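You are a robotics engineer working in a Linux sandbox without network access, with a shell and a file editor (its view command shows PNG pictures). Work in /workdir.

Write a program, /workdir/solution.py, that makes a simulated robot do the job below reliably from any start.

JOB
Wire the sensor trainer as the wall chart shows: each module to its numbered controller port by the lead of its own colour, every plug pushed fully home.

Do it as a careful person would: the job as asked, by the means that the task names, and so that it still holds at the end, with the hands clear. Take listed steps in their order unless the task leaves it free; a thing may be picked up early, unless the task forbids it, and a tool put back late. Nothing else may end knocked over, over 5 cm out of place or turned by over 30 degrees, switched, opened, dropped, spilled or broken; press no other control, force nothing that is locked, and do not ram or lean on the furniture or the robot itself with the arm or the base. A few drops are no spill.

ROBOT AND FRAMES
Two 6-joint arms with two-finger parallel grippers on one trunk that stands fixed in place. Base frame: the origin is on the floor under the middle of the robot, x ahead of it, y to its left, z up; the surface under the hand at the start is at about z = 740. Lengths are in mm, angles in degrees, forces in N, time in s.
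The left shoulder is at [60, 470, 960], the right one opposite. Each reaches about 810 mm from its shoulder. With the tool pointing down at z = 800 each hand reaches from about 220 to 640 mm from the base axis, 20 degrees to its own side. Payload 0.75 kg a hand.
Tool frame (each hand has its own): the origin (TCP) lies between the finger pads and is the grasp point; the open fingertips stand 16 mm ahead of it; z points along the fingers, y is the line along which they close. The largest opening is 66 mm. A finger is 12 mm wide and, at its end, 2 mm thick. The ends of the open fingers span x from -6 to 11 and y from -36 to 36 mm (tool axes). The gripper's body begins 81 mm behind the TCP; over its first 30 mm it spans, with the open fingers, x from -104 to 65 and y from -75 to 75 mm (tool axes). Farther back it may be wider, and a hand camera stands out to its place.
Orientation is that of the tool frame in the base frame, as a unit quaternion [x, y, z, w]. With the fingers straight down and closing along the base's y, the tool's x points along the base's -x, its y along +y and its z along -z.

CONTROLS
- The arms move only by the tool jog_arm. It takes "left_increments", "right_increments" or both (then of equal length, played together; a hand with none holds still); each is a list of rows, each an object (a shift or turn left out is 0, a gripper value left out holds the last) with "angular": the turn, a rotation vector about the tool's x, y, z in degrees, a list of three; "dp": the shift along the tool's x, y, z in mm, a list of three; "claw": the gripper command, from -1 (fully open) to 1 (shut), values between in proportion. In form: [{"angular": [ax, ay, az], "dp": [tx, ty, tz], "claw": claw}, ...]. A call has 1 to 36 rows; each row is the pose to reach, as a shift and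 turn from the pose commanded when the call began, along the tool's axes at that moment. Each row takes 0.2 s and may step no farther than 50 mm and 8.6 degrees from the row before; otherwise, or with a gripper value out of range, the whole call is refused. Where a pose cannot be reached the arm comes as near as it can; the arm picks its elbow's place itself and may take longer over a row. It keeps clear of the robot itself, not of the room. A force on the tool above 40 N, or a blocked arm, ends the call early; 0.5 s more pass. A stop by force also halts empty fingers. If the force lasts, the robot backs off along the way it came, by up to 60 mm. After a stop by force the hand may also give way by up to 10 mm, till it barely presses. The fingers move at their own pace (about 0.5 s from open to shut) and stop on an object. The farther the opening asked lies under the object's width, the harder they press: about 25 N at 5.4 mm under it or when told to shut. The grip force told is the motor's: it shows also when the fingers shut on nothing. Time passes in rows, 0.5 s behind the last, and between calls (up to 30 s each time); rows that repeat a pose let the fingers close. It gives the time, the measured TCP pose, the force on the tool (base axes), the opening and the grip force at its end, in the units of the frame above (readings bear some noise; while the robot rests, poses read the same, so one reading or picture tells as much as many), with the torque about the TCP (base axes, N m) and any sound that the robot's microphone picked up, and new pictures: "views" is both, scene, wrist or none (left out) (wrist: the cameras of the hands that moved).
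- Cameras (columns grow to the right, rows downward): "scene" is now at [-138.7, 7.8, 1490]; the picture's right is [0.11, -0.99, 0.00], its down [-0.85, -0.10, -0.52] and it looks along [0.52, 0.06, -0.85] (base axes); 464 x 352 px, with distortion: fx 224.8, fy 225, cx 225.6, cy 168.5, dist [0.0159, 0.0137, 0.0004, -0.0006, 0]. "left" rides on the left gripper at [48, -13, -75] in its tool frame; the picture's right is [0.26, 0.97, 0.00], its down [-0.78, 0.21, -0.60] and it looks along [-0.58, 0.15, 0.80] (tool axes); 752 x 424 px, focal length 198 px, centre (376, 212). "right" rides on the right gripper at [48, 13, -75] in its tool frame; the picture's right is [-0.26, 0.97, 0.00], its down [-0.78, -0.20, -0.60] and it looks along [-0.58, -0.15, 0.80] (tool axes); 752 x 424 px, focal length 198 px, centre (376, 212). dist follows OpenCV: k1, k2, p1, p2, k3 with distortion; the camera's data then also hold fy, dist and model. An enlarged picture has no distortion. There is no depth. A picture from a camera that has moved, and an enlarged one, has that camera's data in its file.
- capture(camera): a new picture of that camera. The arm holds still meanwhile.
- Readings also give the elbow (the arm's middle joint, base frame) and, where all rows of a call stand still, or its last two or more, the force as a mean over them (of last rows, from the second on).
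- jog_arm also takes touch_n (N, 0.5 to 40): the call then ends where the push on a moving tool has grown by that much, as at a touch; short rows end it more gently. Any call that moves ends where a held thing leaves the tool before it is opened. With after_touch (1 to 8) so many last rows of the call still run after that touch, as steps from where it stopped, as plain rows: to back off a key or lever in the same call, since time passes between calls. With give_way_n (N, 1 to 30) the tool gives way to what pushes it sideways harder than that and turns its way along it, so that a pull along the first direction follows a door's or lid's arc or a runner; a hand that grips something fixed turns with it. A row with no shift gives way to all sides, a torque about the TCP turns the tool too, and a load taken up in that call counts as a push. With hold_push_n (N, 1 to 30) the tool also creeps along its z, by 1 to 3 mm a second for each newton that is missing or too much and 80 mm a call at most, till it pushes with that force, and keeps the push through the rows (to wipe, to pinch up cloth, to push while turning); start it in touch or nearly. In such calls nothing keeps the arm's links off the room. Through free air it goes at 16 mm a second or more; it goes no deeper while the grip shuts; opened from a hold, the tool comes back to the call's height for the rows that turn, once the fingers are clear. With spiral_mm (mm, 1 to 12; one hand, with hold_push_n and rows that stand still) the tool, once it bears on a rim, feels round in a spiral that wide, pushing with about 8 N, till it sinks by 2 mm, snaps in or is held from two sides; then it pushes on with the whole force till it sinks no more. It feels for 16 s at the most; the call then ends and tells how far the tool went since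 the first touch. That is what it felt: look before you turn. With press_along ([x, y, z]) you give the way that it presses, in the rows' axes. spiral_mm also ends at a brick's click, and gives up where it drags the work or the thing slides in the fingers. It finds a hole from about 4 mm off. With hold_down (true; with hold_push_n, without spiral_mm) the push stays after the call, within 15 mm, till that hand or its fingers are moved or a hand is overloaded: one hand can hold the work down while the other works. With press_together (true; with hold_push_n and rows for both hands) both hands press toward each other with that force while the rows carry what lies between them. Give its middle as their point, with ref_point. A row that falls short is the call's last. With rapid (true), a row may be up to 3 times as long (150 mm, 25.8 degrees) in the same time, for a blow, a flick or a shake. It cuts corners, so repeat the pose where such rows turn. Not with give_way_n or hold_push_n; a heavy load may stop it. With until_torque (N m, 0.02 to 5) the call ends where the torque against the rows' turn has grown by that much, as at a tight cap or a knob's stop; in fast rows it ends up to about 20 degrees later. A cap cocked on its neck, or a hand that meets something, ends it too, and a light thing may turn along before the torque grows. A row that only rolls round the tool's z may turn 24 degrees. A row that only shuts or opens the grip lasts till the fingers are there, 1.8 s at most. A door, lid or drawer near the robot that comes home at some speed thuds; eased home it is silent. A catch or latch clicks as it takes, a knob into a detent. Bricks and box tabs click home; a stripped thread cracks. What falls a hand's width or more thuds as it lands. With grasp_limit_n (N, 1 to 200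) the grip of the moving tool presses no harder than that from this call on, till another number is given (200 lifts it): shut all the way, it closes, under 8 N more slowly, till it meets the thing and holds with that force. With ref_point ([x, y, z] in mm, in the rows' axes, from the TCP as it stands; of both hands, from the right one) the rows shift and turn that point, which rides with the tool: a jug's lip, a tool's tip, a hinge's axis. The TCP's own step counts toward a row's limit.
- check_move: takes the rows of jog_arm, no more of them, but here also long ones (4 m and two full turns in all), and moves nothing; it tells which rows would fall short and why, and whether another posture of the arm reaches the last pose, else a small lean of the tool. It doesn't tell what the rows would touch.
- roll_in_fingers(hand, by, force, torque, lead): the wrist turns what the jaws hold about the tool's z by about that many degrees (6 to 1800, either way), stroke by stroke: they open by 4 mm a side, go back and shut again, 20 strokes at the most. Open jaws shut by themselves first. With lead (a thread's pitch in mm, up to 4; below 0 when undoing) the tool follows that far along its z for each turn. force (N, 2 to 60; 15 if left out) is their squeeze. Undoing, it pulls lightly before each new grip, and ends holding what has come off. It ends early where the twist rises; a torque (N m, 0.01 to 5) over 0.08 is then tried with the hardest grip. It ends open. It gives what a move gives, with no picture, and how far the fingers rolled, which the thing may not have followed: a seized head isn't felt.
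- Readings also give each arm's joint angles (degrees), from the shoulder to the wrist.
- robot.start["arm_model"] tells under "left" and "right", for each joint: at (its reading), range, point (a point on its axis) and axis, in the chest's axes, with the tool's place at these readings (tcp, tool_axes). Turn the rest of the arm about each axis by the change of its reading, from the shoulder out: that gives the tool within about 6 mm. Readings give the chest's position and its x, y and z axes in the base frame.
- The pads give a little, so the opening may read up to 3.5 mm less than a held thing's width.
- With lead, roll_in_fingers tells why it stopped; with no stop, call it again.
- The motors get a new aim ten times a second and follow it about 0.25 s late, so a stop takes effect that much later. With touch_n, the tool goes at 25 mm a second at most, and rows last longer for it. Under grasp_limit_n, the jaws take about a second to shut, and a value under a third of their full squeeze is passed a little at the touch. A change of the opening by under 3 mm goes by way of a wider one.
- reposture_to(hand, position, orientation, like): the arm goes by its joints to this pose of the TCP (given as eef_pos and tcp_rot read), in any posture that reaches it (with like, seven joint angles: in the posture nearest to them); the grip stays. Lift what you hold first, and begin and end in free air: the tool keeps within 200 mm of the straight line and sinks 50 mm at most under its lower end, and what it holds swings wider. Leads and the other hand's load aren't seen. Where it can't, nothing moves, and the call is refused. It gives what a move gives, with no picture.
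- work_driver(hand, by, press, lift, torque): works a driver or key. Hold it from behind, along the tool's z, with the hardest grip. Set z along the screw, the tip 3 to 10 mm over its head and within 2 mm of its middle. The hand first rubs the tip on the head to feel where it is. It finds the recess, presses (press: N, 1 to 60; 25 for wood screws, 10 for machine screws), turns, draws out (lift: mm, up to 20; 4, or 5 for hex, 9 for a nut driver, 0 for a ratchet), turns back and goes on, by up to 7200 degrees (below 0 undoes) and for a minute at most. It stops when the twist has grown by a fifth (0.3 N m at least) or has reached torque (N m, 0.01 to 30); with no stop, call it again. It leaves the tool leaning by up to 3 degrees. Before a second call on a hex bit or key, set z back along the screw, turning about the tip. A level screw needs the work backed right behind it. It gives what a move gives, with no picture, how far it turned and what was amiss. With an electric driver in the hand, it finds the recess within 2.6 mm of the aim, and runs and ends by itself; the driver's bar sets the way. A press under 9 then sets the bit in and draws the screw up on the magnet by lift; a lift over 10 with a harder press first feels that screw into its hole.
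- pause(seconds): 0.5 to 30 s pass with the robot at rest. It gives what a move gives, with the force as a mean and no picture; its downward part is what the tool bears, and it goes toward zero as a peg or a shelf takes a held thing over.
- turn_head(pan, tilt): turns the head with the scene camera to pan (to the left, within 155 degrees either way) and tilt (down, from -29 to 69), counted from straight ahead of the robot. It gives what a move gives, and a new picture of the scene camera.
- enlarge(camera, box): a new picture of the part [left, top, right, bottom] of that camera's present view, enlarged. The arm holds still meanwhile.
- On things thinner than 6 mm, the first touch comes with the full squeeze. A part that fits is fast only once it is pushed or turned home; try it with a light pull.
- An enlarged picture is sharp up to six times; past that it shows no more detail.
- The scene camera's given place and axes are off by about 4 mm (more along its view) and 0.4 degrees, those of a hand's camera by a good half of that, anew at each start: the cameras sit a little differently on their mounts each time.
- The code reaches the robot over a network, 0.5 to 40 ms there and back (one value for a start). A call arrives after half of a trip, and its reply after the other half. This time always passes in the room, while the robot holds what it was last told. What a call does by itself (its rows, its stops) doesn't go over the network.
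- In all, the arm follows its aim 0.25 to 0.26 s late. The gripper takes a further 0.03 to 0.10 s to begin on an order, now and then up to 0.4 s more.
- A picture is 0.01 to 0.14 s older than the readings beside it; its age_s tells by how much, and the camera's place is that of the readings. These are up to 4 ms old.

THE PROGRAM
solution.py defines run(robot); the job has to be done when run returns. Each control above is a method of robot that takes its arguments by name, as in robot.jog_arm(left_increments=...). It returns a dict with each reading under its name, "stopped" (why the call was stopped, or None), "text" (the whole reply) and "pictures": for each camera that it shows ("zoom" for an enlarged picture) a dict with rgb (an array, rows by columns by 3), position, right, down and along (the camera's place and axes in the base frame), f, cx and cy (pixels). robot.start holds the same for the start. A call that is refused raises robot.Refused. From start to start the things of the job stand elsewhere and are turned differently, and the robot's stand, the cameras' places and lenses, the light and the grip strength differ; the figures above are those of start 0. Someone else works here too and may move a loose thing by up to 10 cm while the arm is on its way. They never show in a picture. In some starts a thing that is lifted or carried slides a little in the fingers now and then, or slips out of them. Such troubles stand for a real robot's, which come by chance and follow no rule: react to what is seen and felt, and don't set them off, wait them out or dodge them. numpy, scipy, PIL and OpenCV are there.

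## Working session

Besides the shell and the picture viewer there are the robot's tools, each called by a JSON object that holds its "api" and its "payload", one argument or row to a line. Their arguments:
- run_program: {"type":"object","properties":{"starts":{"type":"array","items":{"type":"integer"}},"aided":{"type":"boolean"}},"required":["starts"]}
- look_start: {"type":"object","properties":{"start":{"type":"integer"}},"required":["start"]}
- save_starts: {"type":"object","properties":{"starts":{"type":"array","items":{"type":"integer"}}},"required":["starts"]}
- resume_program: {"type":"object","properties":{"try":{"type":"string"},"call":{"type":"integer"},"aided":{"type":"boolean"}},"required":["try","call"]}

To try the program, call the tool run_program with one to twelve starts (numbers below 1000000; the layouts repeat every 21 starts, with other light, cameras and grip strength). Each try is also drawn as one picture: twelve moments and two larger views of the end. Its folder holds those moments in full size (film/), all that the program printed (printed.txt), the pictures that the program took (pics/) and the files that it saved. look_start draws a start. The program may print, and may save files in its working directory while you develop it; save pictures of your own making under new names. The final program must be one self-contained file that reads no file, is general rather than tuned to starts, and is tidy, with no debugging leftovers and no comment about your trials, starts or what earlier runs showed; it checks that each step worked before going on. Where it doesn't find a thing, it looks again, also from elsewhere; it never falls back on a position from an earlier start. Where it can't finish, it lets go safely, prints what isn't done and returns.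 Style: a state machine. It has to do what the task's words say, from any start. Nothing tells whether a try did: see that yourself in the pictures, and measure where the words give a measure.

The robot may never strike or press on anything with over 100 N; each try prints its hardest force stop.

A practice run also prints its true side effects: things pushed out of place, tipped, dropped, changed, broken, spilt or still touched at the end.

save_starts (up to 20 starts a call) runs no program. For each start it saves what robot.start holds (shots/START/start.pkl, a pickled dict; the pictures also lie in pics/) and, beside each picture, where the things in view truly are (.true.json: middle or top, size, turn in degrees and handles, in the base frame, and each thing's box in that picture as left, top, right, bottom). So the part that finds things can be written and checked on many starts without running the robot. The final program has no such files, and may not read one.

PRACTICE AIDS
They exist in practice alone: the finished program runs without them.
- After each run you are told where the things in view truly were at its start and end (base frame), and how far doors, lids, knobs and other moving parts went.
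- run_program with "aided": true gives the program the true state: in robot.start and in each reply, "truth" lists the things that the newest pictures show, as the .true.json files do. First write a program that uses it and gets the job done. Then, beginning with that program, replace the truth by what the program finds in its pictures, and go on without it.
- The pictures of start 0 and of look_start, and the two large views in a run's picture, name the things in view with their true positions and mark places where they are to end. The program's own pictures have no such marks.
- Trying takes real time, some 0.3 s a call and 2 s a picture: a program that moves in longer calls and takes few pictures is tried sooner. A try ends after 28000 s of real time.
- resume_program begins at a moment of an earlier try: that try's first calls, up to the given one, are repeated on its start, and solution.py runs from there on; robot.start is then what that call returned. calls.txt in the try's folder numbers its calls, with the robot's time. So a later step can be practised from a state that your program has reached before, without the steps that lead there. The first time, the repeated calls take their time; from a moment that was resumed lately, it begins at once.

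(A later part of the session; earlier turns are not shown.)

```bash
cd /workdir; cat sol/5_arm.py sol/6_machine.py
```

```text
# ---------------------------------------------------------------- the arms

JOINTS = [0, 1, 3, 4, 5, 6]
SHOULDER, ELBOW, WRIST = 1, 2, 4
STIFFNESS = np.array([1.1, 3.0, 4.2, 0.6, 1.5, 0.25])  # N m per degree
WIDEST = 66.0

# How far the readings may be off for good: in the joints, in the arm's place, in the tool's turn and place;
# and how far besides, in turn and place, at any one moment.
ERROR_SPREAD = np.repeat((1.5, 3.0, 8.0, 0.4, 2.0), 3)
SLOP = np.repeat((0.1, 0.3), 3)


def tool_rotation(tilt):
    """Fingers down, their tips swung ahead by the tilt."""
    return turn((180 - tilt) * LEFTWARD)


def line(start, end, step, turn_step):
    """Poses along a straight line, without the first, no farther apart than the steps."""
    shift, spin = end.pos - start.pos, turn_between(start.rot, end.rot)
    count = int(max(1, np.ceil(np.linalg.norm(shift) / step), np.ceil(np.linalg.norm(spin) / turn_step)))
    return [Pose(start.pos + share * shift, turn(share * spin) * start.rot) for share in np.arange(1, count + 1) / count]


class Chain:
    """An arm's joints: the tool's pose in the base frame for given angles, and the reverse."""

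    def __init__(self, model, chest):
        self.rest = np.array(model["at"])[JOINTS]
        self.limits = np.array(model["range"])[JOINTS]
        self.points = chest.apply(np.array(model["point"])[JOINTS])
        axes = chest.rot.apply(np.array(model["axis"])[JOINTS])
        self.axes = axes / np.linalg.norm(axes, axis=1)[:, None]
        self.tool = chest * Pose(np.array(model["tcp"]), Rotation.from_matrix(np.transpose(model["tool_axes"])))

    def forward(self, angles):
        """The tool's pose, and its shift and turn per degree of each joint."""
        rot, shift, axes, points = np.eye(3), np.zeros(3), [], []
        for axis, point, angle in zip(self.axes, self.points, np.radians(angles - self.rest)):
            axes.append(rot @ axis)
            points.append(rot @ point + shift)
            joint = cv2.Rodrigues(axis * angle)[0]
            shift, rot = shift + rot @ (point - joint @ point), rot @ joint
        tool = Pose(shift, Rotation.from_matrix(rot)) * self.tool
        return tool, np.c_[np.radians(np.cross(axes, tool.pos - points)), axes].T

    def solve(self, pose, angles):
        for _ in range(30):
            tool, rates = self.forward(angles)
            error = np.r_[pose.pos - tool.pos, turn_between(tool.rot, pose.rot)]
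            if np.abs(error).max() < 1e-3:
                break
            step = np.linalg.solve(rates.T @ rates + 1e-4 * np.eye(6), rates.T @ error)
            angles = angles + step * min(1, 15 / np.abs(step).max())
        return angles


class Arm:
    """One arm with its camera. It takes and gives true poses in the trainer's frame.

    The errors of its readings are learnt from its pictures of the socket wall. Its soft joints stop
    short of their commands by their sag and half their friction, which the commands allow for.
    """

    def __init__(self, robot, side):
        start = robot.start
        self.robot, self.side, self.mirror = robot, side, 1 if side == "left" else -1
        chest = Pose(np.array(start["chest position"]), Rotation.from_matrix(np.transpose(start["chest axes"])))
        self.chain = Chain(start["arm_model"][side], chest)
        self.note(start)
        self.camera = View.of(start["pictures"][side]).moved(self.reading.inv())
        self.mount = np.zeros(3)
        self.frame = correction(np.zeros(6))
        self.errors, self.weights = np.zeros(15), np.diag(1 / ERROR_SPREAD)
        self.sightings = 0
        self.sag, self.ways = np.zeros(6), np.zeros(6)
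        self.command, self.parked, self.heard = self.reading, False, ""

    # ---- poses and joint angles

    def note(self, reply):
        self.reading = Pose(np.array(reply[self.side + "_eef_pos"]), Rotation.from_quat(reply[self.side + "_tcp_rot"]))
        self.angles = self.chain.solve(self.reading, np.array(reply[self.side + "_joint angles"])[JOINTS])
        self.gap = reply[self.side + "_finger_gap"]
        self.force = np.array(reply[self.side + '_contact_force'])  # DBG

    def pose_at(self, angles, errors):
        return self.frame.inv() * self.chain.forward(angles + errors[:6])[0].shifted(errors[6:9]) * correction(errors[9:])

    @property
    def pose(self):
        return self.pose_at(self.angles, self.errors)

    def angles_for(self, pose, near):
        tool = (self.frame * pose * correction(self.errors[9:]).inv()).shifted(-self.errors[6:9])
        return self.chain.solve(tool, near + self.errors[:6]) - self.errors[:6]

    def strain(self, pose):
        """How awkward a pose is, with the arm stretched or the wrist nearly straight; infinite if out of reach."""
        angles = self.angles_for(pose, self.chain.rest)
        room = np.minimum(angles - self.chain.limits[:, 0], self.chain.limits[:, 1] - angles)
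        if room.min() < 3 or np.linalg.norm(self.pose_at(angles, self.errors).pos - pose.pos) > 0.1:
            return np.inf
        excess = ((14 - room[SHOULDER]) / 3, (45 - angles[ELBOW]) / 8, (20 - angles[WRIST]) / 4)
        return (np.maximum(excess, 0) ** 2).sum()

    def lag(self, angles, ways):
        """By how much the commands must lead joints that arrive at these angles, turning these ways."""
        reach = np.linalg.norm((self.chain.forward(angles)[0].pos - self.chain.points[SHOULDER])[:2])
        friction = np.array([0.25, 0.0031 * reach, 0.9, 0.25, 0.3, 0.15])
        return np.array([0, 0.55 - 0.0034 * reach, -0.4, 0, 0, 0]) + self.sag + ways * friction / 2

    # ---- moving; each of these gives False if the robot stopped it

    def send(self, poses, gap=None):
        """Plays commanded poses of the base frame."""
        self.parked = False
        for first in range(0, len(poses), 36):
            rows = []
            for pose in poses[first:first + 36]:
                step = self.command.inv() * pose
                rows.append({"dp": step.pos.tolist(), "angular": step.rot.as_rotvec(degrees=True).tolist()})
                if gap is not None:
                    rows[-1]["claw"] = 1 - 2 * gap / WIDEST
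            reply = self.robot.jog_arm(**{self.side + "_increments": rows})
            self.note(reply)
            self.heard += str(reply.get("heard") or "")
            self.command = self.reading if reply["stopped"] else pose
            if reply.get('heard') or reply['stopped'] or 'short' in reply['text']: print('   heard', reply.get('heard'), 'stopped', reply['stopped'], reply['text'][:300] if reply['stopped'] or 'short' in reply['text'] else '')  # DBG
            if reply["stopped"]:
                return False
        return True

    def drive(self, commands, gap=None, step=48):
        """Plays commanded joint angles, with rows put in between where a step would be too long."""
        poses = []
        for angles in commands:
            pose = self.chain.forward(np.clip(angles, *(self.chain.limits + (0.5, -0.5)).T))[0]
            poses += line(poses[-1] if poses else self.command, pose, step, 8)
        return self.send(poses, gap)

    def route(self, stops, step):
        """The commands for straight lines through these poses, and the angles at their end."""
        commands, angles = [], self.angles
        for start, end in zip((self.pose, *stops), stops):
            for pose in line(start, end, step, 6):
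                before, angles = angles, self.angles_for(pose, angles)
                self.ways = np.where(np.abs(angles - before) > 0.08, np.sign(angles - before), self.ways)
                commands.append(angles + self.lag(angles, self.ways))
        return commands, angles

    def move(self, *stops, step=35, gap=None):
        ok = self.drive(self.route(stops, step)[0], gap)
        self.report('move', stops[-1])  # DBG
        return ok

    def settle(self, *stops, heading, gap=None, free=True):
        """Moves to the last pose exactly: over the heading's length, each joint turns one way only."""
        commands, before = self.route((*stops[:-1], stops[-1].shifted(-heading)), 35)
        goal = self.angles_for(stops[-1], before)
        self.ways = np.sign(goal - before)
        commands.append(before + self.lag(before, -self.ways))
        count = max(3, int(np.linalg.norm(heading) / 7))
        commands += list(np.linspace(before, goal, count + 1)[[*range(1, count + 1), count]] + self.lag(goal, self.ways))
        arrived = self.drive(commands, gap)
        if arrived and free:
            self.sag = np.clip(self.sag + 0.3 * (goal - self.angles), -0.6, 0.6)
        self.report('settle', stops[-1], goal - self.angles)  # DBG
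        return arrived

    def press(self, pose, force=ORIGIN, point=ORIGIN):
        """Goes a short way on, and commands as far beyond the pose as makes a point of the tool push so there."""
        angles = self.angles_for(pose, self.angles)
        tool, rates = self.chain.forward(angles)
        force = self.frame.rot.apply(force)
        torques = rates.T @ np.r_[np.degrees(force), np.cross(tool.rot.apply(point), force)] / 1000
        ok = self.drive([angles + self.lag(angles, self.ways) + torques / STIFFNESS] * 2, step=5)
        if force.any(): self.report('press', pose)  # DBG
        return ok

    def relax(self):
        """Commands the pose that the arm has, so that it pushes no more."""
        return self.drive([self.angles + self.lag(self.angles, np.zeros(6))] * 2)

    def grip(self, gap):
        return self.send([self.command] * 3, gap)

    def park(self):
        """Up and out to the side, where the arm hides nothing from the head camera."""
        if not self.parked:
            home = Pose(np.array([300.0, 470 * self.mirror, 1060]), tool_rotation(0))
            try:
                self.note(self.robot.reposture_to(hand=self.side, position=home.pos.tolist(),
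                                                  orientation=home.rot.as_quat().tolist()))
                self.command = home
            except self.robot.Refused:
                self.move(self.frame.inv() * home)
            self.parked = True

    # ---- looking

    def look(self, points=None):
        """The hand camera's picture, placed in the tool's frame; with points, the part around them enlarged."""
        mount = Pose(self.mount, Rotation.identity())
        if points is None:
            picture = self.robot.capture(camera=self.side)["pictures"][self.side]
        else:
            box = self.camera.moved(self.pose * mount).box(points)
            picture = self.robot.enlarge(camera=self.side, box=box)["pictures"]["zoom"]
        view = View.of(picture)
        rot = Rotation.from_matrix(view.axes.T @ self.camera.axes)
        self.reading = Pose(view.pos - rot.apply(self.camera.pos), rot)
        self.angles = self.chain.solve(self.reading, self.angles)
        return view.moved(mount * self.reading.inv())

    def forget(self):
        """Doubts the errors learnt so far as much as at first."""
        self.weights, self.sightings = np.diag(1 / ERROR_SPREAD), 0

    def learn(self, wall):
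        """Improves the errors by a picture of the socket wall, if enough of it is in view."""
        view = self.look()
        doubt = (3.5, 2.0, 1.2, 0.6)[min(self.sightings, 3)] * np.array([1, 1, 1, 2.8, 2.8, 2.8])
        located = wall.locate(view.moved(self.pose), self.pose.pos, doubt)
        if located is None:
            return
        _, marks, pixels = located

        def misfit(trial):
            slop, errors = trial[:6], trial[6:]
            misses = view.moved(self.pose_at(self.angles, errors) * correction(slop)).on_wall(pixels) - marks
            return np.r_[misses[:, 1:].ravel() / 0.2, slop / SLOP, self.weights @ (errors - self.errors)]

        fit = least_squares(misfit, np.r_[np.zeros(6), self.errors], max_nfev=8)
        before = self.pose  # DBG
        self.errors, self.weights = fit.x[6:], np.linalg.qr(fit.jac, mode="r")[6:, 6:]
        self.sightings += 1
        print('   learn', self.side, 'cost %.0f' % fit.cost, 'slop', fit.x[:6], 'jump', self.pose.pos - before.pos, self.errors)  # DBG

    def report(self, what, goal, *more):  # DBG
        print('  ', self.robot.n, what, self.side, self.pose.pos, 'err', self.pose.pos - goal.pos, turn_between(goal.rot, self.pose.rot), 'F', self.force, 'gap', self.gap, *more)  # DBG


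# ---------------------------------------------------------------- the job

# Of the tool: the fingers' corner that comes nearest to the mat, and its bulk.
HEEL = np.array([8.8, 0, 16])
BULK = np.r_[grid((-104, 65), (-75, 75), -81).reshape(-1, 3), grid((-5, 9), (-13, 13), 16).reshape(-1, 3)]

# Of a plug: its tip, what an enlargement shows around it, and the room that it and the fingers need on the mat.
TIP = PLUG_TIP * INWARD
AROUND_PLUG = grid((-34, 44), (-13, 13), (-8, 8))
FOOTPRINT = grid(np.arange(-30, 31, 3), np.arange(-18, 19, 3), 0)

OPEN_GAP = 18.0
BEST_TILT, TILTS, ROLLS = 22, (4, 11, 18, 22, 27), (0, -10, -20, -30)
MOST_STRAIN = 25
STANDOFF, CARRY_Z = 13.0, 60.0
AIM_HEIGHTS = (0, 0, 0.8, -0.8, 0)
PUSHES = (12, 16, 20)
TRIES = 8


@dataclass
class Socket:
    colour: str
    name: str
    y: float
    wired: bool = False
    half_in: Pose = None
    tries: int = 0

    @property
    def hole(self):
        return np.array([0, self.y, SOCKET_Z])


@dataclass
class Task:
    """One plug on its way to one socket."""
    socket: Socket
    plug: Pose
    arm: Arm
    tilt: float
    held: Pose = None
    roll: float = 0.0
    hole: np.ndarray = None
    misses: int = 0

    @property
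    def tip(self):
        return (self.arm.pose * self.held).apply(TIP)

    def tool_at(self, depth):
        """The tool's pose that has the held plug's tip this deep in the hole."""
        return entering(self.hole, depth, self.roll) * self.held.inv()


def entering(hole, depth, roll=0.0):
    """The pose of a plug whose tip is this deep in a hole."""
    return Pose(hole + depth * INWARD - TIP, turn(roll * INWARD))


def in_socket(plug):
    return plug.apply(TIP)[0] > 2 and plug.pos[2] > SOCKET_Z - 5


def grasp_of(tilt):
    """The tool's pose in the frame of a plug that it takes."""
    rot = tool_rotation(tilt)
    return Pose(np.array([-6.5, 0, -PLUG_RADIUS - 1]) - rot.apply(HEEL), rot)


def effort(arm, tool):
    """The arm's strain at a pose of its tool; infinite where the hand would meet the room's wall or the modules."""
    x, _, z = tool.apply(BULK).T
    return arm.strain(tool) if x.max() < WALL_X - 11 and ((x < -1.5) | (z > TOP_Z + 30)).all() else np.inf


def seating(arm, socket, grasp):
    """The least effort with which an arm that has this grasp on a plug can seat it, and the roll for that."""
    return min((effort(arm, entering(socket.hole, PIN_LENGTH, roll) * grasp) + (roll / 12) ** 2, roll)
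               for roll in arm.mirror * np.array(ROLLS))


def hindrance(socket, plug, plugs):
    """How much this plug's lead would be in the way of the waiting plugs, once it hangs from this socket."""
< truncated lines 329-392 >
...             return False
            views.append(view.moved(correction(located[0], middle)))
            shifts.append(located[0][3:5])
        yaw = np.degrees((shifts[1][0] - shifts[0][0]) / 360)
        self.place_trainer(frame * correction(np.r_[0, 0, yaw, np.mean(shifts, 0), 0]).inv())
        self.views = views
        return True

    def check_seat(self, socket):
        """Notes a plug that sits in the socket but isn't known to be home, or one that has come out again."""
        view = self.views[socket.y < 0]
        plug, share = fit_plug(view, socket.colour, entering(socket.hole, 10), np.array([0.5, 0.5, 5, 0.2, 0.1]))
        print('  seat', socket.y, socket.wired, '%.1f %.2f' % (plug.apply(TIP)[0], share), end=';')  # DBG
        doubtful = not socket.wired or plug.apply(TIP)[0] < PIN_LENGTH - 2
        socket.half_in = plug if share > 0.45 and in_socket(plug) and doubtful else None
        loose = sum(colour == socket.colour for colour, _ in self.plugs)
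        waiting = sum(other.colour == socket.colour and not other.wired for other in self.sockets)
        if socket.half_in or (share < 0.3 and loose > waiting and find_hole(view, socket.hole, 1.5) is not None):
            socket.wired = False

    # ---- looking with a hand

    def see_plug(self, spread):
        """Measures the plug that is to be taken. False if it isn't where it was."""
        task, arm = self.task, self.task.arm
        view = arm.look(task.plug.apply(AROUND_PLUG)).moved(arm.pose)
        plug, share = fit_plug(view, task.socket.colour, task.plug, np.array(spread))
        print('   plug %.2f' % share, plug.pos, plug.axis, 'moved', plug.pos - task.plug.pos); draw(self.robot.n, view, plug)  # DBG
        task.plug = plug
        return share > 0.4

    def see_hold(self):
        """Measures how the plug lies in the fingers and gives that view; None if it isn't there."""
        task, arm = self.task, self.task.arm
        if not 8.5 < arm.gap < 13:
            return None
        view = arm.look((arm.pose * task.held).apply(AROUND_PLUG))
        held, share = fit_plug(view, task.socket.colour, task.held, np.array([8, 1, 3, 1, 3]))
        print('   held %.2f' % share, held.pos, 'tilt %.1f' % np.degrees(np.arctan2(held.axis[2], -held.axis[0])), 'yaw %.1f' % np.degrees(held.axis[1]), 'tip', held.apply(TIP)); draw(self.robot.n, view.moved(arm.pose), arm.pose * held)  # DBG
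        if share < 0.35:
            return None
        task.held = held
        return view.moved(arm.pose)

    # ---- states

    def study(self):
        """Measures the hand cameras' mounts, finds the trainer, and reads the chart and the modules."""
        for arm in self.arms:
            arm.park()
            arm.mount = max((fit_mount(view, arm.mirror) for view in (arm.camera, arm.look())), key=lambda fit: fit[1])[0]
            print('mount', arm.mount)  # DBG
        for frame in self.search():
            views = [self.enlarge(frame, grid((-20, 70), (y - 135, y + 135), 40)) for y in (245, 0, -245)]
            motion = fit_to_holes(views)
            if motion is None:
                continue
            self.place_trainer(frame * motion.inv())
            views = [view.moved(motion) for view in views]
            ports = read_chart(self.enlarge(self.trainer, grid(WALL_X, (-300, 300), (60, 390))), views)
            modules = read_modules(views)
            if ports and modules:
                self.wall = Wall(views)
                pickle.dump(([(v.rgb, v.pos, v.axes, v.focal, v.centre) for v in views], self.trainer.pos, self.trainer.rot.as_quat()), open('wall.pkl', 'wb'))  # DBG
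                for colour in COLOURS:
                    self.sockets += [Socket(colour, "its module", modules[colour]),
                                     Socket(colour, f"port {PORT_Y.index(ports[colour]) + 1}", ports[colour])]
                return State.CALIBRATE
        return State.REPORT

    def calibrate(self):
        """Each hand looks at the socket wall from a few places, to learn the errors of its readings."""
        for arm in self.arms:
            arm.forget()
            for height in (115, 140):
                poses = [Pose(np.array([-65, y * arm.mirror, height]), tool_rotation(BEST_TILT)) for y in range(300, -200, -20)]
                poses = [pose for pose in poses if effort(arm, pose) < 4]
                for pose in (poses[len(poses) // 2], poses[-1], poses[0]) if poses else ():
                    if arm.sightings < 3 and arm.move(pose, step=45, gap=WIDEST):
                        arm.learn(self.wall)
            arm.park()
        return State.SURVEY if any(arm.sightings for arm in self.arms) else State.REPORT

    def survey(self):
        """With the arms out of sight, finds the loose plugs and checks the seated ones."""
        self.task = None
        for arm in self.arms:
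            arm.park()
        if not self.view_mat(self.trainer):
            return State.CALIBRATE if any(self.view_mat(frame) for frame in self.search()) else State.REPORT
        SCORES.clear()  # DBG
        self.plugs = find_plugs(self.views[0], (-290, -18), (0, 380)) + find_plugs(self.views[1], (-290, -18), (-380, 0))
        print('  plugs', [(c, *np.round(p.pos[:2]).astype(int).tolist(), int(yaw_of(p)), s) for (c, p), s in zip(self.plugs, SCORES)], self.trainer.pos)  # DBG
        for socket in self.sockets:
            if socket.tries:
                self.check_seat(socket)
        print()  # DBG
        return State.CHOOSE

    def choose(self):
        """Picks the plug to go next, its socket, the arm and the grasp."""
        pairs = []
        for colour in COLOURS:
            sockets = [s for s in self.sockets if s.colour == colour and not s.wired and not s.half_in]
            plugs = [pose for name, pose in self.plugs if name == colour][:len(sockets)]
            apart = np.reshape([(s.y - plug.pos[1]) ** 2 for s in sockets for plug in plugs], (len(sockets), len(plugs)))
            pairs += [(sockets[s], plugs[p]) for s, p in zip(*linear_sum_assignment(apart))]
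        pairs.sort(key=lambda pair: hindrance(*pair, self.plugs))
        for socket, plug in [(s, s.half_in) for s in self.sockets if s.half_in] + pairs:
            ways = []
            for arm, tilt in itertools.product(self.arms, TILTS):
                taking = effort(arm, plug * grasp_of(tilt)) + ((tilt - BEST_TILT) / 5) ** 2
                if arm.sightings and taking < 2 * MOST_STRAIN:
                    ways.append((taking + min(seating(arm, socket, grasp_of(tilt))[0], MOST_STRAIN), arm, tilt))
            if ways and socket.tries < TRIES:
                socket.tries += 1
                self.task = Task(socket, plug, *min(ways, key=lambda way: way[0])[1:])
                print('  task', socket, plug.pos, self.task.arm.side, self.task.tilt, 'effort %.1f' % min(w[0] for w in ways))  # DBG
                return State.APPROACH
        return State.REPORT

    def approach(self):
        """Hovers over the plug, and measures the hand's place and the plug's."""
        task, arm = self.task, self.task.arm
        above = (task.plug * grasp_of(task.tilt)).shifted(task.plug.rot.apply((-14, 0, 46)))
        if not arm.move(above.shifted(60 * UP), above, gap=OPEN_GAP):
            return State.RELEASE
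        arm.learn(self.wall)
        return State.GRASP if self.see_plug((3, 5, 4, 4, 2)) else State.RELEASE

    def grasp(self):
        """Takes the plug's body between the fingertips and lifts it."""
        task, arm = self.task, self.task.arm
        grasp, offset = grasp_of(task.tilt), np.zeros(3)
        for heading in ((8, 0, -27), (4, 0, -14), (4, 0, -14)):
            goal = (task.plug * grasp).shifted(offset)
            if not (arm.settle(goal, heading=task.plug.rot.apply(heading), free=False) and self.see_plug((2, 3, 3, 3, 2))):
                return State.RELEASE
            off = (task.plug.inv() * arm.pose).apply(HEEL) - grasp.apply(HEEL)
            print('   heel off', off)  # DBG
            if (np.abs(off) < (2.5, 2.2, 3.5)).all():
                break
            offset += 0.6 * (goal.pos - arm.pose.pos).clip(-3, 3)
        else:
            return State.RELEASE
        arm.grip(0)
        task.held = arm.pose.inv() * task.plug
        task.held.pos[1] = 0
        task.hole, arm.heard = task.socket.hole, ""
        if in_socket(task.plug):
            return State.PUSH if self.see_hold() else State.RELEASE
        return State.CARRY if arm.move(arm.pose.shifted(28 * UP), step=15) and self.see_hold() else State.LAY_DOWN

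    def carry(self):
        """Brings the plug over the other leads to the front of its socket, if this arm can seat it."""
        task, arm = self.task, self.task.arm
        strain, task.roll = seating(arm, task.socket, task.held.inv())
        print('   seating %.1f' % strain, task.roll)  # DBG
        if strain >= MOST_STRAIN:
            return State.LAY_DOWN
        front = task.tool_at(-STANDOFF - 1)
        lifted = arm.pose.shifted((CARRY_Z - task.tip[2]) * UP)
        if not arm.settle(lifted, front.shifted((-14, 0, CARRY_Z - SOCKET_Z)), front, heading=10 * INWARD):
            return State.LAY_DOWN
        arm.learn(self.wall)
        return State.AIM

    def aim(self):
        """Measures the pin against the hole in one picture."""
        task, arm = self.task, self.task.arm
        for depth, reach in ((-STANDOFF, 4), (-STANDOFF - 7, 7), (-STANDOFF + 3, 7)):
            if np.abs(arm.pose.pos - task.tool_at(depth).pos).max() > 3:
                arm.settle(task.tool_at(depth), heading=10 * INWARD)
            view = self.see_hold()
            if view is None or effort(arm, task.tool_at(PIN_LENGTH)) > 2 * MOST_STRAIN:
                return State.LAY_DOWN
            hole = find_hole(view, task.socket.hole, reach)
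            print('   hole', None if hole is None else hole - task.socket.hole, 'tip', task.tip - task.socket.hole)  # DBG
            if hole is not None:
                task.hole = hole + AIM_HEIGHTS[task.misses] * UP
                return State.ENTER
        return State.LAY_DOWN

    def enter(self):
        """Leads the tip into the hole along the camera's line of sight, where its distance doesn't matter."""
        task, arm = self.task, self.task.arm
        mouth, tip = task.tool_at(0.4), task.held.apply(TIP)
        ray = mouth.rot.apply(tip - arm.camera.pos - arm.mount)
        ray /= np.linalg.norm(ray)

        def error(along):
            return mouth.apply(tip) + along * ray - task.tip

        for _ in range(3):
            arm.settle(mouth.shifted(-9 * ray), heading=8 * ray)
            bias = 0.7 * error(-9)
            for along in (-7, -4.5, -2):
                arm.press(mouth.shifted(along * ray + bias))
                bias += 0.6 * error(along)
                print('   creep', along, -error(along), 'across %.2f' % np.linalg.norm(np.cross(error(along), ray)))  # DBG
            if np.linalg.norm(np.cross(error(-2), ray)) < 1.1:
                break
        arm.press(mouth.shifted(1.6 * ray + bias))
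        print('   mouth', -error(1.6), 'across %.2f' % np.linalg.norm(np.cross(error(1.6), ray)), arm.force)  # DBG
        arm.press(task.tool_at(2).shifted(bias), 7 * INWARD, tip)
        print('   entered', task.tip - task.hole)  # DBG
        return State.PUSH if task.tip[0] > 3 and arm.gap > 8.5 else State.BACK_OFF

    def push(self):
        """Pushes harder and harder till the plug has snapped in and sits against the wall."""
        task, arm = self.task, self.task.arm
        seated = arm.pose.shifted((PIN_LENGTH - task.tip[0]) * INWARD)
        for force in PUSHES:
            pressed = arm.press(seated, force * INWARD, task.held.apply(TIP))
            print('   push', force, 'tip', task.tip - task.hole)  # DBG
            if not pressed or ("snap" in arm.heard and task.tip[0] > PIN_LENGTH):
                break
        arm.relax()
        task.socket.wired = "snap" in arm.heard
        if not task.socket.wired and self.see_hold():
            task.socket.wired = pressed and task.tip[0] > PIN_LENGTH - 1.5
        return State.RELEASE if task.socket.wired else State.BACK_OFF

    def back_off(self):
        """Draws the plug away from a socket that it missed."""
        task, arm = self.task, self.task.arm
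        task.misses += 1
        arm.move(arm.pose.shifted(-(task.tip[0] + STANDOFF + 1) * INWARD), step=6)
        return State.AIM if task.misses < len(AIM_HEIGHTS) else State.LAY_DOWN

    def lay_down(self):
        """Lays the plug, pointing at the wall, on a free spot from which one of the arms can seat it."""
        task, arm = self.task, self.task.arm
        if not 2 < arm.gap < 14 or task.held is None:
            return State.RELEASE
        spot = self.free_spot() * task.held.inv()
        height = CARRY_Z + 12
        arm.settle(arm.pose.shifted((height - arm.pose.pos[2]) * UP), spot.shifted((height - spot.pos[2]) * UP),
                   spot.shifted(UP), heading=-25 * UP, free=False)
        return State.RELEASE

    def free_spot(self):
        """Of the places on the mat, the one that is best for laying the held plug down and taking it again."""
        task, grasp = self.task, grasp_of(BEST_TILT)
        seatings = [min(seating(arm, task.socket, grasp)[0], MOST_STRAIN) for arm in self.arms]
        taken = [sum(share for colour, share in colour_maps(view.rgb).items() if colour != task.socket.colour)
                 for view in self.views]

        def cost(plug):
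            side = int(plug.pos[1] < 0)
            crowding = pick(taken[side], self.views[side].project(plug.apply(FOOTPRINT))).mean()
            onward = min(effort(arm, plug * grasp) + strain for arm, strain in zip(self.arms, seatings))
            return (150 * crowding + effort(task.arm, plug * task.held.inv()) + onward
                    + np.linalg.norm(plug.pos - task.socket.hole) / 40)

        spots = [lying(x, y, 0) for x in (-75, -100, -125) for y in range(-340, 341, 10) if abs(y - task.socket.y) < 250]
        print('   spot', min(spots, key=cost).pos, '%.1f' % min(map(cost, spots)))  # DBG
        return min(spots, key=cost)

    def release(self):
        """Opens the fingers a little and draws them up and away."""
        arm = self.task.arm
        if arm.gap < OPEN_GAP - 2:
            arm.grip(OPEN_GAP)
        clear = arm.pose.shifted(arm.pose.rot.apply((0, 0, -35)))
        arm.move(clear, clear.shifted((-40, 0, 70)), step=25)
        return State.SURVEY

    def report(self):
        """Tells what isn't done, and leaves the hands clear."""
        if not self.sockets:
            print("Not done: the trainer or its chart could not be made out, so nothing is wired.")
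        for socket in self.sockets:
            if not socket.wired:
                print(f"Not done: the {socket.colour} lead is not home in {socket.name}.")
        for arm in self.arms:
            arm.park()
        return State.DONE


def run(robot):
    robot = Tap(robot)  # DBG
    Job(robot).run()
```

```bash
cd /workdir; sed -n 80,155p sol/6_machine.py; cat sol/debug.py
```

```text
               for roll in arm.mirror * np.array(ROLLS))


def hindrance(socket, plug, plugs):
    """How much this plug's lead would be in the way of the waiting plugs, once it hangs from this socket."""
    lead = socket.y + 0.1 * (plug.pos[1] - socket.y)
    total = 0.5 * max(socket.tries - 1, 0)
    for colour, other in plugs:
        if other is not plug:
            crossed = (other.pos[1] - socket.y) * (other.pos[1] - plug.pos[1]) < 0
            total += np.exp(-((other.pos[1] - lead) / 22) ** 2) + crossed * (5 if colour == socket.colour else 0.3)
    return total


class State(Enum):
    (STUDY, CALIBRATE, SURVEY, CHOOSE, APPROACH, GRASP, CARRY, AIM, ENTER, PUSH, BACK_OFF, LAY_DOWN, RELEASE,
     REPORT, DONE) = range(15)


class Job:
    """The state machine: each state is the method of its name, which returns the next state."""

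    def __init__(self, robot):
        self.robot = robot
        self.arms = [Arm(robot, side) for side in ("left", "right")]
        self.head = self.trainer = self.wall = self.views = self.task = None
        self.sockets, self.plugs = [], []

    def run(self):
        state = State.STUDY
        while state is not State.DONE:
            print(self.robot.n, state.name, self.robot.clock, *((self.task.socket.colour, self.task.socket.name) if self.task else ()))  # DBG
            try:
                state = getattr(self, state.name.lower())()
            except self.robot.Refused as refusal:
                print(f"The robot refused a step: {refusal}")
                after = {State.LAY_DOWN: State.RELEASE, State.RELEASE: State.REPORT, State.REPORT: State.DONE}
                state = after.get(state, State.LAY_DOWN if self.task else State.REPORT)

    # ---- looking with the head

    def enlarge(self, frame, points):
        """An enlarged view of these points of a frame, placed in that frame."""
        picture = self.robot.enlarge(camera="scene", box=self.head.box(frame.apply(points)))["pictures"]["zoom"]
        return View.of(picture).moved(frame.inv())

    def search(self):
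        """Turns the head till the trainer is in view; gives its rough frame each time that it is."""
        for pan, tilt in ((5, 45), (-15, 48), (25, 48), (5, 38)):
            self.head = View.of(self.robot.turn_head(pan=pan, tilt=tilt)["pictures"]["scene"])
            frame = find_trainer(self.enlarge(correction(np.zeros(6)), grid((380, 700), (-560, 700), MAT_HEIGHT)))
            if frame is not None:
                yield frame

    def place_trainer(self, frame):
        """Takes the trainer's frame as the head camera sees it; the arms get it level on the table."""
        self.trainer = frame
        for arm in self.arms:
            arm.frame = Pose(np.r_[frame.pos[:2], MAT_HEIGHT], turn(yaw_of(frame) * UP))

    def view_mat(self, frame):
        """Looks at both halves of the mat and follows the trainer's shift. False if it isn't near this frame."""
        views, shifts = [], []
        for side in (1, -1):
            view = self.enlarge(frame, grid((-270, 30), (-25 * side, 385 * side), 0))
            middle = 180 * side * LEFTWARD
            located = self.wall.locate(view, middle, np.array([0.2, 0.2, 2, 6, 6, 0.5]))
            if located is None:
                return False
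            views.append(view.moved(correction(located[0], middle)))
            shifts.append(located[0][3:5])
        yaw = np.degrees((shifts[1][0] - shifts[0][0]) / 360)
        self.place_trainer(frame * correction(np.r_[0, 0, yaw, np.mean(shifts, 0), 0]).inv())
        self.views = views
        return True



import pickle
np.set_printoptions(precision=2, suppress=True, linewidth=200)
class Tap:
    def __init__(s, robot):
        s.robot, s.n, s.start, s.Refused, s.clock = robot, 0, robot.start, robot.Refused, 0
    def __getattr__(s, name):
        def call(**k):
            s.n += 1
            r = getattr(s.robot, name)(**k); s.clock = r.get('clock', s.clock)
            return r
        return call
def draw(n, view, plug):
    im = np.ascontiguousarray((255 * (view.rgb[:, :, ::-1] / 255) ** .75).astype(np.uint8))
    P = np.r_[plug_outline(view, plug)[0], [(27, 0, 0)]]
    for u in view.project(plug.apply(P)):
        cv2.circle(im, tuple(int(round(k * 16)) for k in u), 18, (255, 0, 255), -1, cv2.LINE_AA, 4)
    cv2.imwrite('d%03d.jpg' % n, im)
    pickle.dump((view.rgb.astype(np.uint8), view.pos, view.axes, view.focal, view.centre, plug.pos, plug.rot.as_quat()), open('v%03d.pkl' % n, 'wb'))
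```

```bash
cd /workdir; python3 dev/sum.py runs/017_start107 runs/017_start109 runs/017_start115 runs/017_start121 | cut -c1-420
```

```text
== runs/017_start107
 **CALIBRATE@10
blu 33>-18 #1 L27 e4.6 @26 t=23.5 p0.86 p0.81 heel(-3.2,-1.1,2.6) p0.81 heel(0.2,-0.9,2.5) h0.68/27.9 r-20 h0.68/28.0 hole(0.0,-0.2) c0.49 m0.75 IN(4.0,-0.6,1.2) <snap> P12:14.1
red 151>54 #1 L22 e0.7 @52 t=53.9 p0.90 p0.74 heel(-0.9,-1.0,1.9) h0.63/24.8 r0 h0.60/24.0 hole(0.2,0.0) c1.35 c1.24 c0.73 m1.01 IN(3.2,-0.2,0.3) <snap> P12:12.0 P16:13.3 <None stopped stopped in row 5 (left hand): the arm was blocked; the commanded po> P20:16.5
blu 87>170 #1 L22 e0.0 @86 t=93.7 p0.80 p0.79 heel(0.6,-0.5,2.6) <None stopped stopped in row 1 (left hand): the force on the tool passed its limi> h0.68/21.9 r0 h0.68/22.6 hole(None) h0.73/22.4 hole(0.2,0.4) c0.92 m0.72 IN(7.1,-0.1,1.5) <None stopped stopped in row 6 (left hand): the held thing left the tool; the com> P12:24.4 h0.17/8.5 **BACK_OFF@109 h0.75/20.6 hole(None) h0.55/27.3 hole(None) h0.86/24.3 hole(None)Traceback (most recent call last):
  File "/workdir/dev/sum.py", line 14, in <module>
    p=m[4].split(); cur='%s %.0f>%s #%s %s%s e%s'%(m[1][:3],float(p[1]),m[2],m[3],m[5][0].upper(),m[6],m[7])
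      ~^^^
TypeError: 'NoneType' object is not subscriptable
```

```bash
cd /workdir; grep -n "^  task" runs/017_start107/printed.txt | cut -c1-250; echo; awk '/^52 APPROACH/,/^150 /' runs/017_start107/printed.txt | cut -c1-330 | head -130
```

```text
31:  task Socket(colour='blue', name='port 4', y=-18, wired=False, half_in=None, tries=1) [-70.03  33.07   6.  ] left 27 effort 4.6
74:  task Socket(colour='red', name='port 2', y=54, wired=False, half_in=None, tries=1) [-69.81 151.12   6.  ] left 22 effort 0.7
135:  task Socket(colour='blue', name='its module', y=170, wired=False, half_in=None, tries=1) [-69.73  86.74   6.  ] left 22 effort 0.0
212:  task Socket(colour='blue', name='its module', y=170, wired=False, half_in=Pose(pos=array([-20.95, 170.65,  28.  ]), rot=Rotation.from_matrix(array([[ 1.  ,  0.02,  0.  ],
245:  task Socket(colour='green', name='port 1', y=90, wired=False, half_in=None, tries=1) [-70.33 -33.     6.  ] right 27 effort 26.4
273:  task Socket(colour='green', name='port 1', y=90, wired=False, half_in=None, tries=2) [-122.31  -24.33    6.  ] left 22 effort 0.0
320:  task Socket(colour='yellow', name='port 3', y=18, wired=False, half_in=None, tries=1) [-71.1  268.97   6.  ] left 27 effort 1.9
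390:  task Socket(colour='yellow', name='its module', y=245, wired=False, half_in=None, tries=1) [-71.57 317.78   6.  ] left 22 effort 0.0
436:  task Socket(colour='red', name='its module', y=320, wired=False, half_in=None, tries=1) [-69.08 204.85   6.  ] left 22 effort 0.0
493:  task Socket(colour='orange', name='port 5', y=-54, wired=False, half_in=None, tries=1) [ -70.9 -151.     6. ] right 22 effort 1.3
536:  task Socket(colour='green', name='its module', y=-170, wired=False, half_in=None, tries=1) [-71.67 -84.62   6.  ] right 22 effort 4.3
590:  task Socket(colour='white', name='port 6', y=-90, wired=False, half_in=None, tries=1) [ -69.99 -268.96    6.  ] right 22 effort 0.4
645:  task Socket(colour='white', name='its module', y=-245, wired=False, half_in=None, tries=1) [ -68.22 -321.61    6.  ] right 22 effort 0.0
684:  task Socket(colour='orange', name='its module', y=-320, wired=False, half_in=None, tries=1) [ -68.55 -204.04    6.  ] right 22 effort 0.0

52 APPROACH 53.9 red port 2
   53 move left [-90.45 151.96  65.29] err [-2.31  0.84  2.16] [ 0.15  0.14 -0.03] F [ 1.4 -1.2  2.7] gap 17.6
   locate 8 8 8 [-0.03  0.04  0.17 -0.39  0.64  0.5 ]
   learn left cost 3 slop [ 0.   -0.02 -0.1   0.02  0.37 -0.19] jump [-0.12  0.36  0.15] [ 0.04  0.22 -0.31  0.04 -0.85  1.24  3.78 -3.56  3.67  0.66 -0.83 -0.02 -0.39 -3.18  1.44]
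   plug 0.90 [-70.25 150.95   6.05] [1. 0. 0.] moved [-0.45 -0.16  0.05]
55 GRASP 58.1 red port 2
   56 settle left [-76.14 149.85  20.11] err [-1.51 -1.11  2.94] [ 0.04 -0.1  -0.15] F [-6.5  4.7  4.4] gap 17.3 [-0.25  0.45 -0.21  0.06 -0.23 -0.06]
   plug 0.74 [-71.66 151.07   6.66] [ 1.    0.   -0.01] moved [-1.41  0.11  0.61]
   heel off [-0.87 -0.96  1.85]
   59 move left [-74.12 149.45  50.17] err [ 1.02 -0.28  2.14] [-0.24 -0.38  0.07] F [ 1.4 -1.9 -4.1] gap 10.8
   held 0.63 [ 0.41  0.42 12.05] tilt 24.8 yaw 1.0 tip [-24.1    0.87  23.36]
60 CARRY 62.6 red port 2
   seating 0.1 0
   61 settle left [-46.96  54.23  39.58] err [-1.28  0.55  0.47] [ 0.06  0.15 -0.29] F [-7.6  8.9  2.1] gap 10.8 [-0.01  0.31 -0.47 -0.15  0.13  0.32]
   locate 13 13 13 [-0.01 -0.24  0.04  0.49 -0.37 -0.2 ]
   learn left cost 7 slop [-0.01 -0.04 -0.03 -0.31 -0.25  0.22] jump [ 0.1  -0.1   0.03] [ 0.05  0.15 -0.28  0.04 -0.85  1.25  3.84 -3.81  2.85  0.64 -0.82 -0.   -0.52 -2.99  1.2 ]
62 AIM 65.3 red port 2
   held 0.60 [ 0.19  0.49 12.42] tilt 24.0 yaw 0.9 tip [-24.48   0.91  23.38]
   hole [0.   0.17 0.03] tip [-15.36   0.58   0.06]
63 ENTER 65.3 red port 2
   64 settle left [-38.97  52.63  44.23] err [ 0.32 -0.31  0.39] [-0.14  0.11  0.21] F [-7.7  8.1  1.2] gap 10.8 [ 0.04 -0.08  0.28 -0.21 -0.19 -0.04]
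   creep -7 [0.3  1.58 0.19] across 1.59
   creep -4.5 [-0.28 -0.74  0.31] across 0.71
   creep -2 [-0.56 -0.63 -1.05] across 1.35
   68 settle left [-40.39  53.82  41.  ] err [-1.09  0.88 -2.84] [ 0.15 -0.02 -0.08] F [-6.9  7.7  1.4] gap 10.8 [-0.05 -0.01 -0.58  0.27  0.45 -0.25]
   creep -7 [-0.01 -0.76  1.24] across 1.28
   creep -4.5 [-0.17 -0.61  0.66] across 0.75
   creep -2 [0.78 0.05 0.98] across 1.24
   72 settle left [-37.98  53.3   43.94] err [1.31 0.36 0.1 ] [-0.1  -0.25 -0.01] F [-8.3  8.2  1.7] gap 10.8 [ 0.09  0.02 -0.08  0.19  0.31 -0.08]
   creep -7 [-0.39  0.49  0.33] across 0.55
   creep -4.5 [-1.26 -0.89  0.23] across 0.88
   creep -2 [-0.   -0.58  0.55] across 0.73
   mouth [-1.55 -1.17  0.74] across 1.01 [-10.   10.2   2.6]
   77 press left [-28.7   54.04  39.62] err [ 1.14 -0.07  0.99] [ 0.48 -0.27 -1.06] F [-10.4   4.2  -1.6] gap 10.8
   entered [ 3.24 -0.22  0.31]
77 PUSH 82.0 red port 2
   heard snap stopped None 
   78 press left [-20.01  53.59  39.4 ] err [-2.08 -0.45 -0.23] [ 0.68 -0.39 -0.45] F [-22.8   8.2  -0.7] gap 10.8
   push 12 tip [12.   -0.79  0.3 ]
   79 press left [-18.71  53.28  39.43] err [-0.78 -0.77 -0.19] [ 0.42 -0.61 -0.39] F [-28.4   9.3  -0.9] gap 10.8
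   push 16 tip [13.34 -1.13  0.46]
   heard None stopped stopped in row 5 (left hand): the arm was blocked; the commanded pose is now the measured one clock: 87.2
left_eef_pos: [539.0, 72.0, 790.8]
left_tcp_rot: [0.024, 0.978, 0.02, 0.206]
left_contact_force: [-1.9, 4.2, 0.6]
left_ft_torque: [-0.11, -0.14, 0.01]
left_finger_gap: 10.8
left_finger_force: 27.7
left_joint angles: [45.4, 57.1, 0.0, 52.4, -21.7, 56.5, 52.4]
left_elbow: [260.1, 268.1, 10
   80 press left [-15.59  54.15  41.34] err [2.34 0.11 1.72] [ 0.53 -0.97 -0.37] F [-1.9  4.2  0.6] gap 10.8
   push 20 tip [16.53 -0.22  2.57]
81 RELEASE 88.2 red port 2
   83 move left [-69.7   51.6  154.88] err [ 0.95 -3.01 11.62] [-1.2  -0.95 -0.16] F [ 7.3 -9.  -1.7] gap 17.8
83 SURVEY 91.8 red port 2
   locate 18 17 17 [-0.02  0.01  0.2  -3.74 -0.13  0.31]
   locate 20 19 19 [-0.04  0.03  0.23 -2.11 -0.26  0.14]
  plugs [('yellow', -71, 321, 0, 1.26), ('yellow', -71, 269, 0, 1.25), ('blue', -70, 87, 0, 1.23), ('red', -70, 204, 12, 1.21), ('orange', -70, -203, 0, 1.25), ('white', -70, -321, 0, 1.24), ('orange', -70, -151, 0, 1.24), ('white', -69, -269, 0, 1.23), ('green', -70, -33, 0, 1.22), ('green', -70, -85, 0, 1.21)] [564.72   7.9  7
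  seat 54 True 14.0 0.62;  seat -18 True 13.5 0.63;
86 CHOOSE 93.7
  task Socket(colour='blue', name='its module', y=170, wired=False, half_in=None, tries=1) [-69.73  86.74   6.  ] left 22 effort 0.0
86 APPROACH 93.7 blue its module
   87 move left [-91.93  88.98  61.91] err [-3.86  2.24 -1.22] [-0.02  0.06 -0.24] F [ 0.7 -1.4  2. ] gap 17.8
   locate 4 4 4 [-0.05  0.07  0.04 -0.05 -0.05  0.18]
   learn left cost 0 slop [ 0.03 -0.   -0.03 -0.01 -0.01 -0.04] jump [ 0.   -0.    0.01] [ 0.04  0.15 -0.29  0.04 -0.86  1.25  3.85 -3.84  2.84  0.64 -0.81 -0.01 -0.48 -2.95  1.18]
   plug 0.80 [-70.01  86.75   5.9 ] [ 1.   -0.04  0.02] moved [-0.28  0.01 -0.1 ]
89 GRASP 98.1 blue its module
   90 settle left [-74.21  86.12  19.93] err [ 0.34 -0.81  2.98] [-0.16 -0.13  0.11] F [-8.   6.6  6.7] gap 17.8 [-0.04  0.28  0.08 -0.05 -0.19 -0.06]
   plug 0.79 [-70.84  86.52   6.12] [ 1.   -0.04  0.01] moved [-0.83 -0.23  0.21]
   heel off [ 0.56 -0.48  2.65]
   heard None stopped stopped in row 1 (left hand): the force on the tool passed its limit at 40 N (the readings are from after the stop); the commanded pose is now the measured one clock: 101.1
left_eef_pos: [484.3, 104.0, 770.1]
left_tcp_rot: [0.023, 0.981, 0.01, 0.192]
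left_contact_force: [-1.2, -0.2, -0.5]
left_mean force: [-8.83, 7.7, 7.54]
left_ft_torque: [-0.08, 0.01, -0.01]
left_finger_gap: 21.1
left_finger_force: 3.4
left_joint angles: [46.5, 46.6, 0.0, 77.5, -24.1, 43
   93 move left [-69.28  82.41  59.57] err [ 4.04 -3.5  11.02] [-0.83 -1.05 -0.05] F [ 0.7 -1.1 -4.9] gap 11.6
   held 0.68 [ 0.15  0.91 15.59] tilt 21.9 yaw 0.4 tip [-24.9    1.07  25.67]
94 CARRY 102.0 blue its module
   seating 0.0 0
   95 settle left [-42.53 163.57  52.32] err [ 4.15 -5.63  9.8 ] [-0.72 -0.84  0.06] F [-6.9  3.7  0.6] gap 11.6 [-0.22  0.47  1.11 -0.19 -0.51 -0.02]
   locate 7 6 6 [ 0.08  0.02  0.14 -0.15  0.06  0.21]
   learn left cost 5 slop [-0.04 -0.01 -0.03 -0.11  0.08 -0.04] jump [0.02 0.01 0.02] [ 0.04  0.14 -0.29  0.06 -0.87  1.24  3.89 -3.89  2.78  0.61 -0.81 -0.   -0.42 -2.85  1.15]
96 AIM 104.7 blue its module
   97 settle left [-41.94 167.41  50.95] err [ 3.74 -1.79  8.43] [-0.8  -0.62 -0.06] F [-5.9  4.3  1.7] gap 11.6 [ 0.21  0.72  0.36 -0.52  0.03  0.6 ]
   held 0.68 [ 0.29  0.79 15.32] tilt 22.6 yaw 0.3 tip [-24.62   0.91  25.72]
   hole None tip [-10.49  -1.84   8.39]
   99 settle left [-51.45 167.36  47.66] err [ 1.18 -1.94  5.4 ] [-0.16 -0.45 -0.05] F [-6.2  4.3  1.1] gap 11.6 [-0.15  0.46  0.25  0.14 -0.31 -0.1 ]
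   held 0.73 [ 0.2   0.86 15.51] tilt 22.4 yaw 0.4 tip [-24.76   1.06  25.8 ]
   hole [0.   0.16 0.41] tip [-19.1   -1.74   5.42]
100 ENTER 108.3 blue its module
   101 settle left [-39.35 167.5   51.75] err [ 0.63 -1.04  4.26] [-0.62 -0.23 -0.31] F [-5.5  5.   1.3] gap 11.6 [ 0.12  0.58 -0.22 -0.59  0.38  0.71]
   creep -7 [0.39 0.02 1.  ] across 1.06
   creep -4.5 [-0.14 -1.03  0.09] across 1.00
   creep -2 [-0.23  0.83  0.48] across 0.92
   mouth [-0.48 -0.73  0.03] across 0.72 [-6.1  5.7  1.7]
   106 press left [-25.82 169.65  43.85] err [ 5.41 -0.83  5.04] [-0.35 -0.83 -0.5 ] F [-6.5  0.1  1.3] gap 11.9
   entered [ 7.13 -0.14  1.5 ]
106 PUSH 115.5 blue its module
   heard None stopped stopped in row 6 (left hand): the held thing left the tool; the commanded pose is now the measured one clock: 117.1
left_eef_pos: [547.1, 198.0, 801.9]
left_tcp_rot: [0.006, 0.98, 0.008, 0.199]
left_contact_force: [2.3, -2.0, 0.2]
left_ft_torque: [0.17, 0.13, 0.04]
left_finger_gap: 10.8
left_finger_force: 0.0
left_joint angles: [33.9, 40.7, 0.0, 82.1, -20.7, 40.2, 47.1]
left_elbow: [259.9, 336.2, 114
   107 press left [ -8.82 180.03  52.76] err [10.13 10.39  8.91] [-0.14 -1.19  0.67] F [ 2.3 -2.   0.2] gap 10.8
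   push 12 tip [24.4  10.6  11.09]
   held 0.17 [-2.62  1.5  19.89] tilt 8.5 yaw 0.2 tip [-29.33   1.61  23.88]
109 BACK_OFF 118.0 blue its module
   110 move left [-44.86 178.89  57.59] err [ 2.4  -0.88  4.87] [-0.14 -0.78  0.07] F [ 8.5 -4.9 -3.1] gap 10.8
110 AIM 120.0 blue its module
   111 settle left [-43.59 169.16  46.88] err [ 2.15 -0.26  4.05] [-0.19 -0.79  0.34] F [-5.7  4.1  2.2] gap 10.8 [-0.04  0.39 -0.05  0.83  0.19 -1.  ]
   held 0.75 [-14.4    2.03  27.45] tilt 20.6 yaw -1.6 tip [-39.66   1.27  36.95]
   hole None tip [6.72 0.11 0.32]
   113 settle left [-67.05 167.48  53.47] err [ 3.02 -0.08  4.42] [-0.25 -0.74 -0.06] F [-5.3  4.6  1.7] gap 10.8 [ 0.12  0.41  0.05  0.48  0.25 -0.18]
   held 0.55 [-35.91   3.32  46.  ] tilt 27.3 yaw 0.6 tip [-59.91   3.61  58.36]
   hole None tip [ 9.32  2.97 -7.02]
   115 settle left [-87.99 166.86  57.07] err [ 2.03 -0.67  4.2 ] [-0.11 -0.66  0.08] F [-4.1  4.4  1.1] gap 10.8 [-0.05  0.36  0.12  0.69 -0.12 -0.6 ]
   held 0.86 [-47.91   5.15  58.35] tilt 24.3 yaw -1.6 tip [-72.51   4.41  69.45]
   hole None tip [7.93 0.35 1.26]
116 LAY_DOWN 125.9 blue its module
   spot [-75. 170.   6.] 2.0
   117 settle left [-141.11  162.89   44.34] err [ 1.39 -0.26  3.83] [ 0.13 -0.27 -0.  ] F [ 0.7 -1.   2. ] gap 10.8 [-0.01  0.36  0.25  0.02 -0.55  0.21]
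117 RELEASE 131.5 blue its module
```

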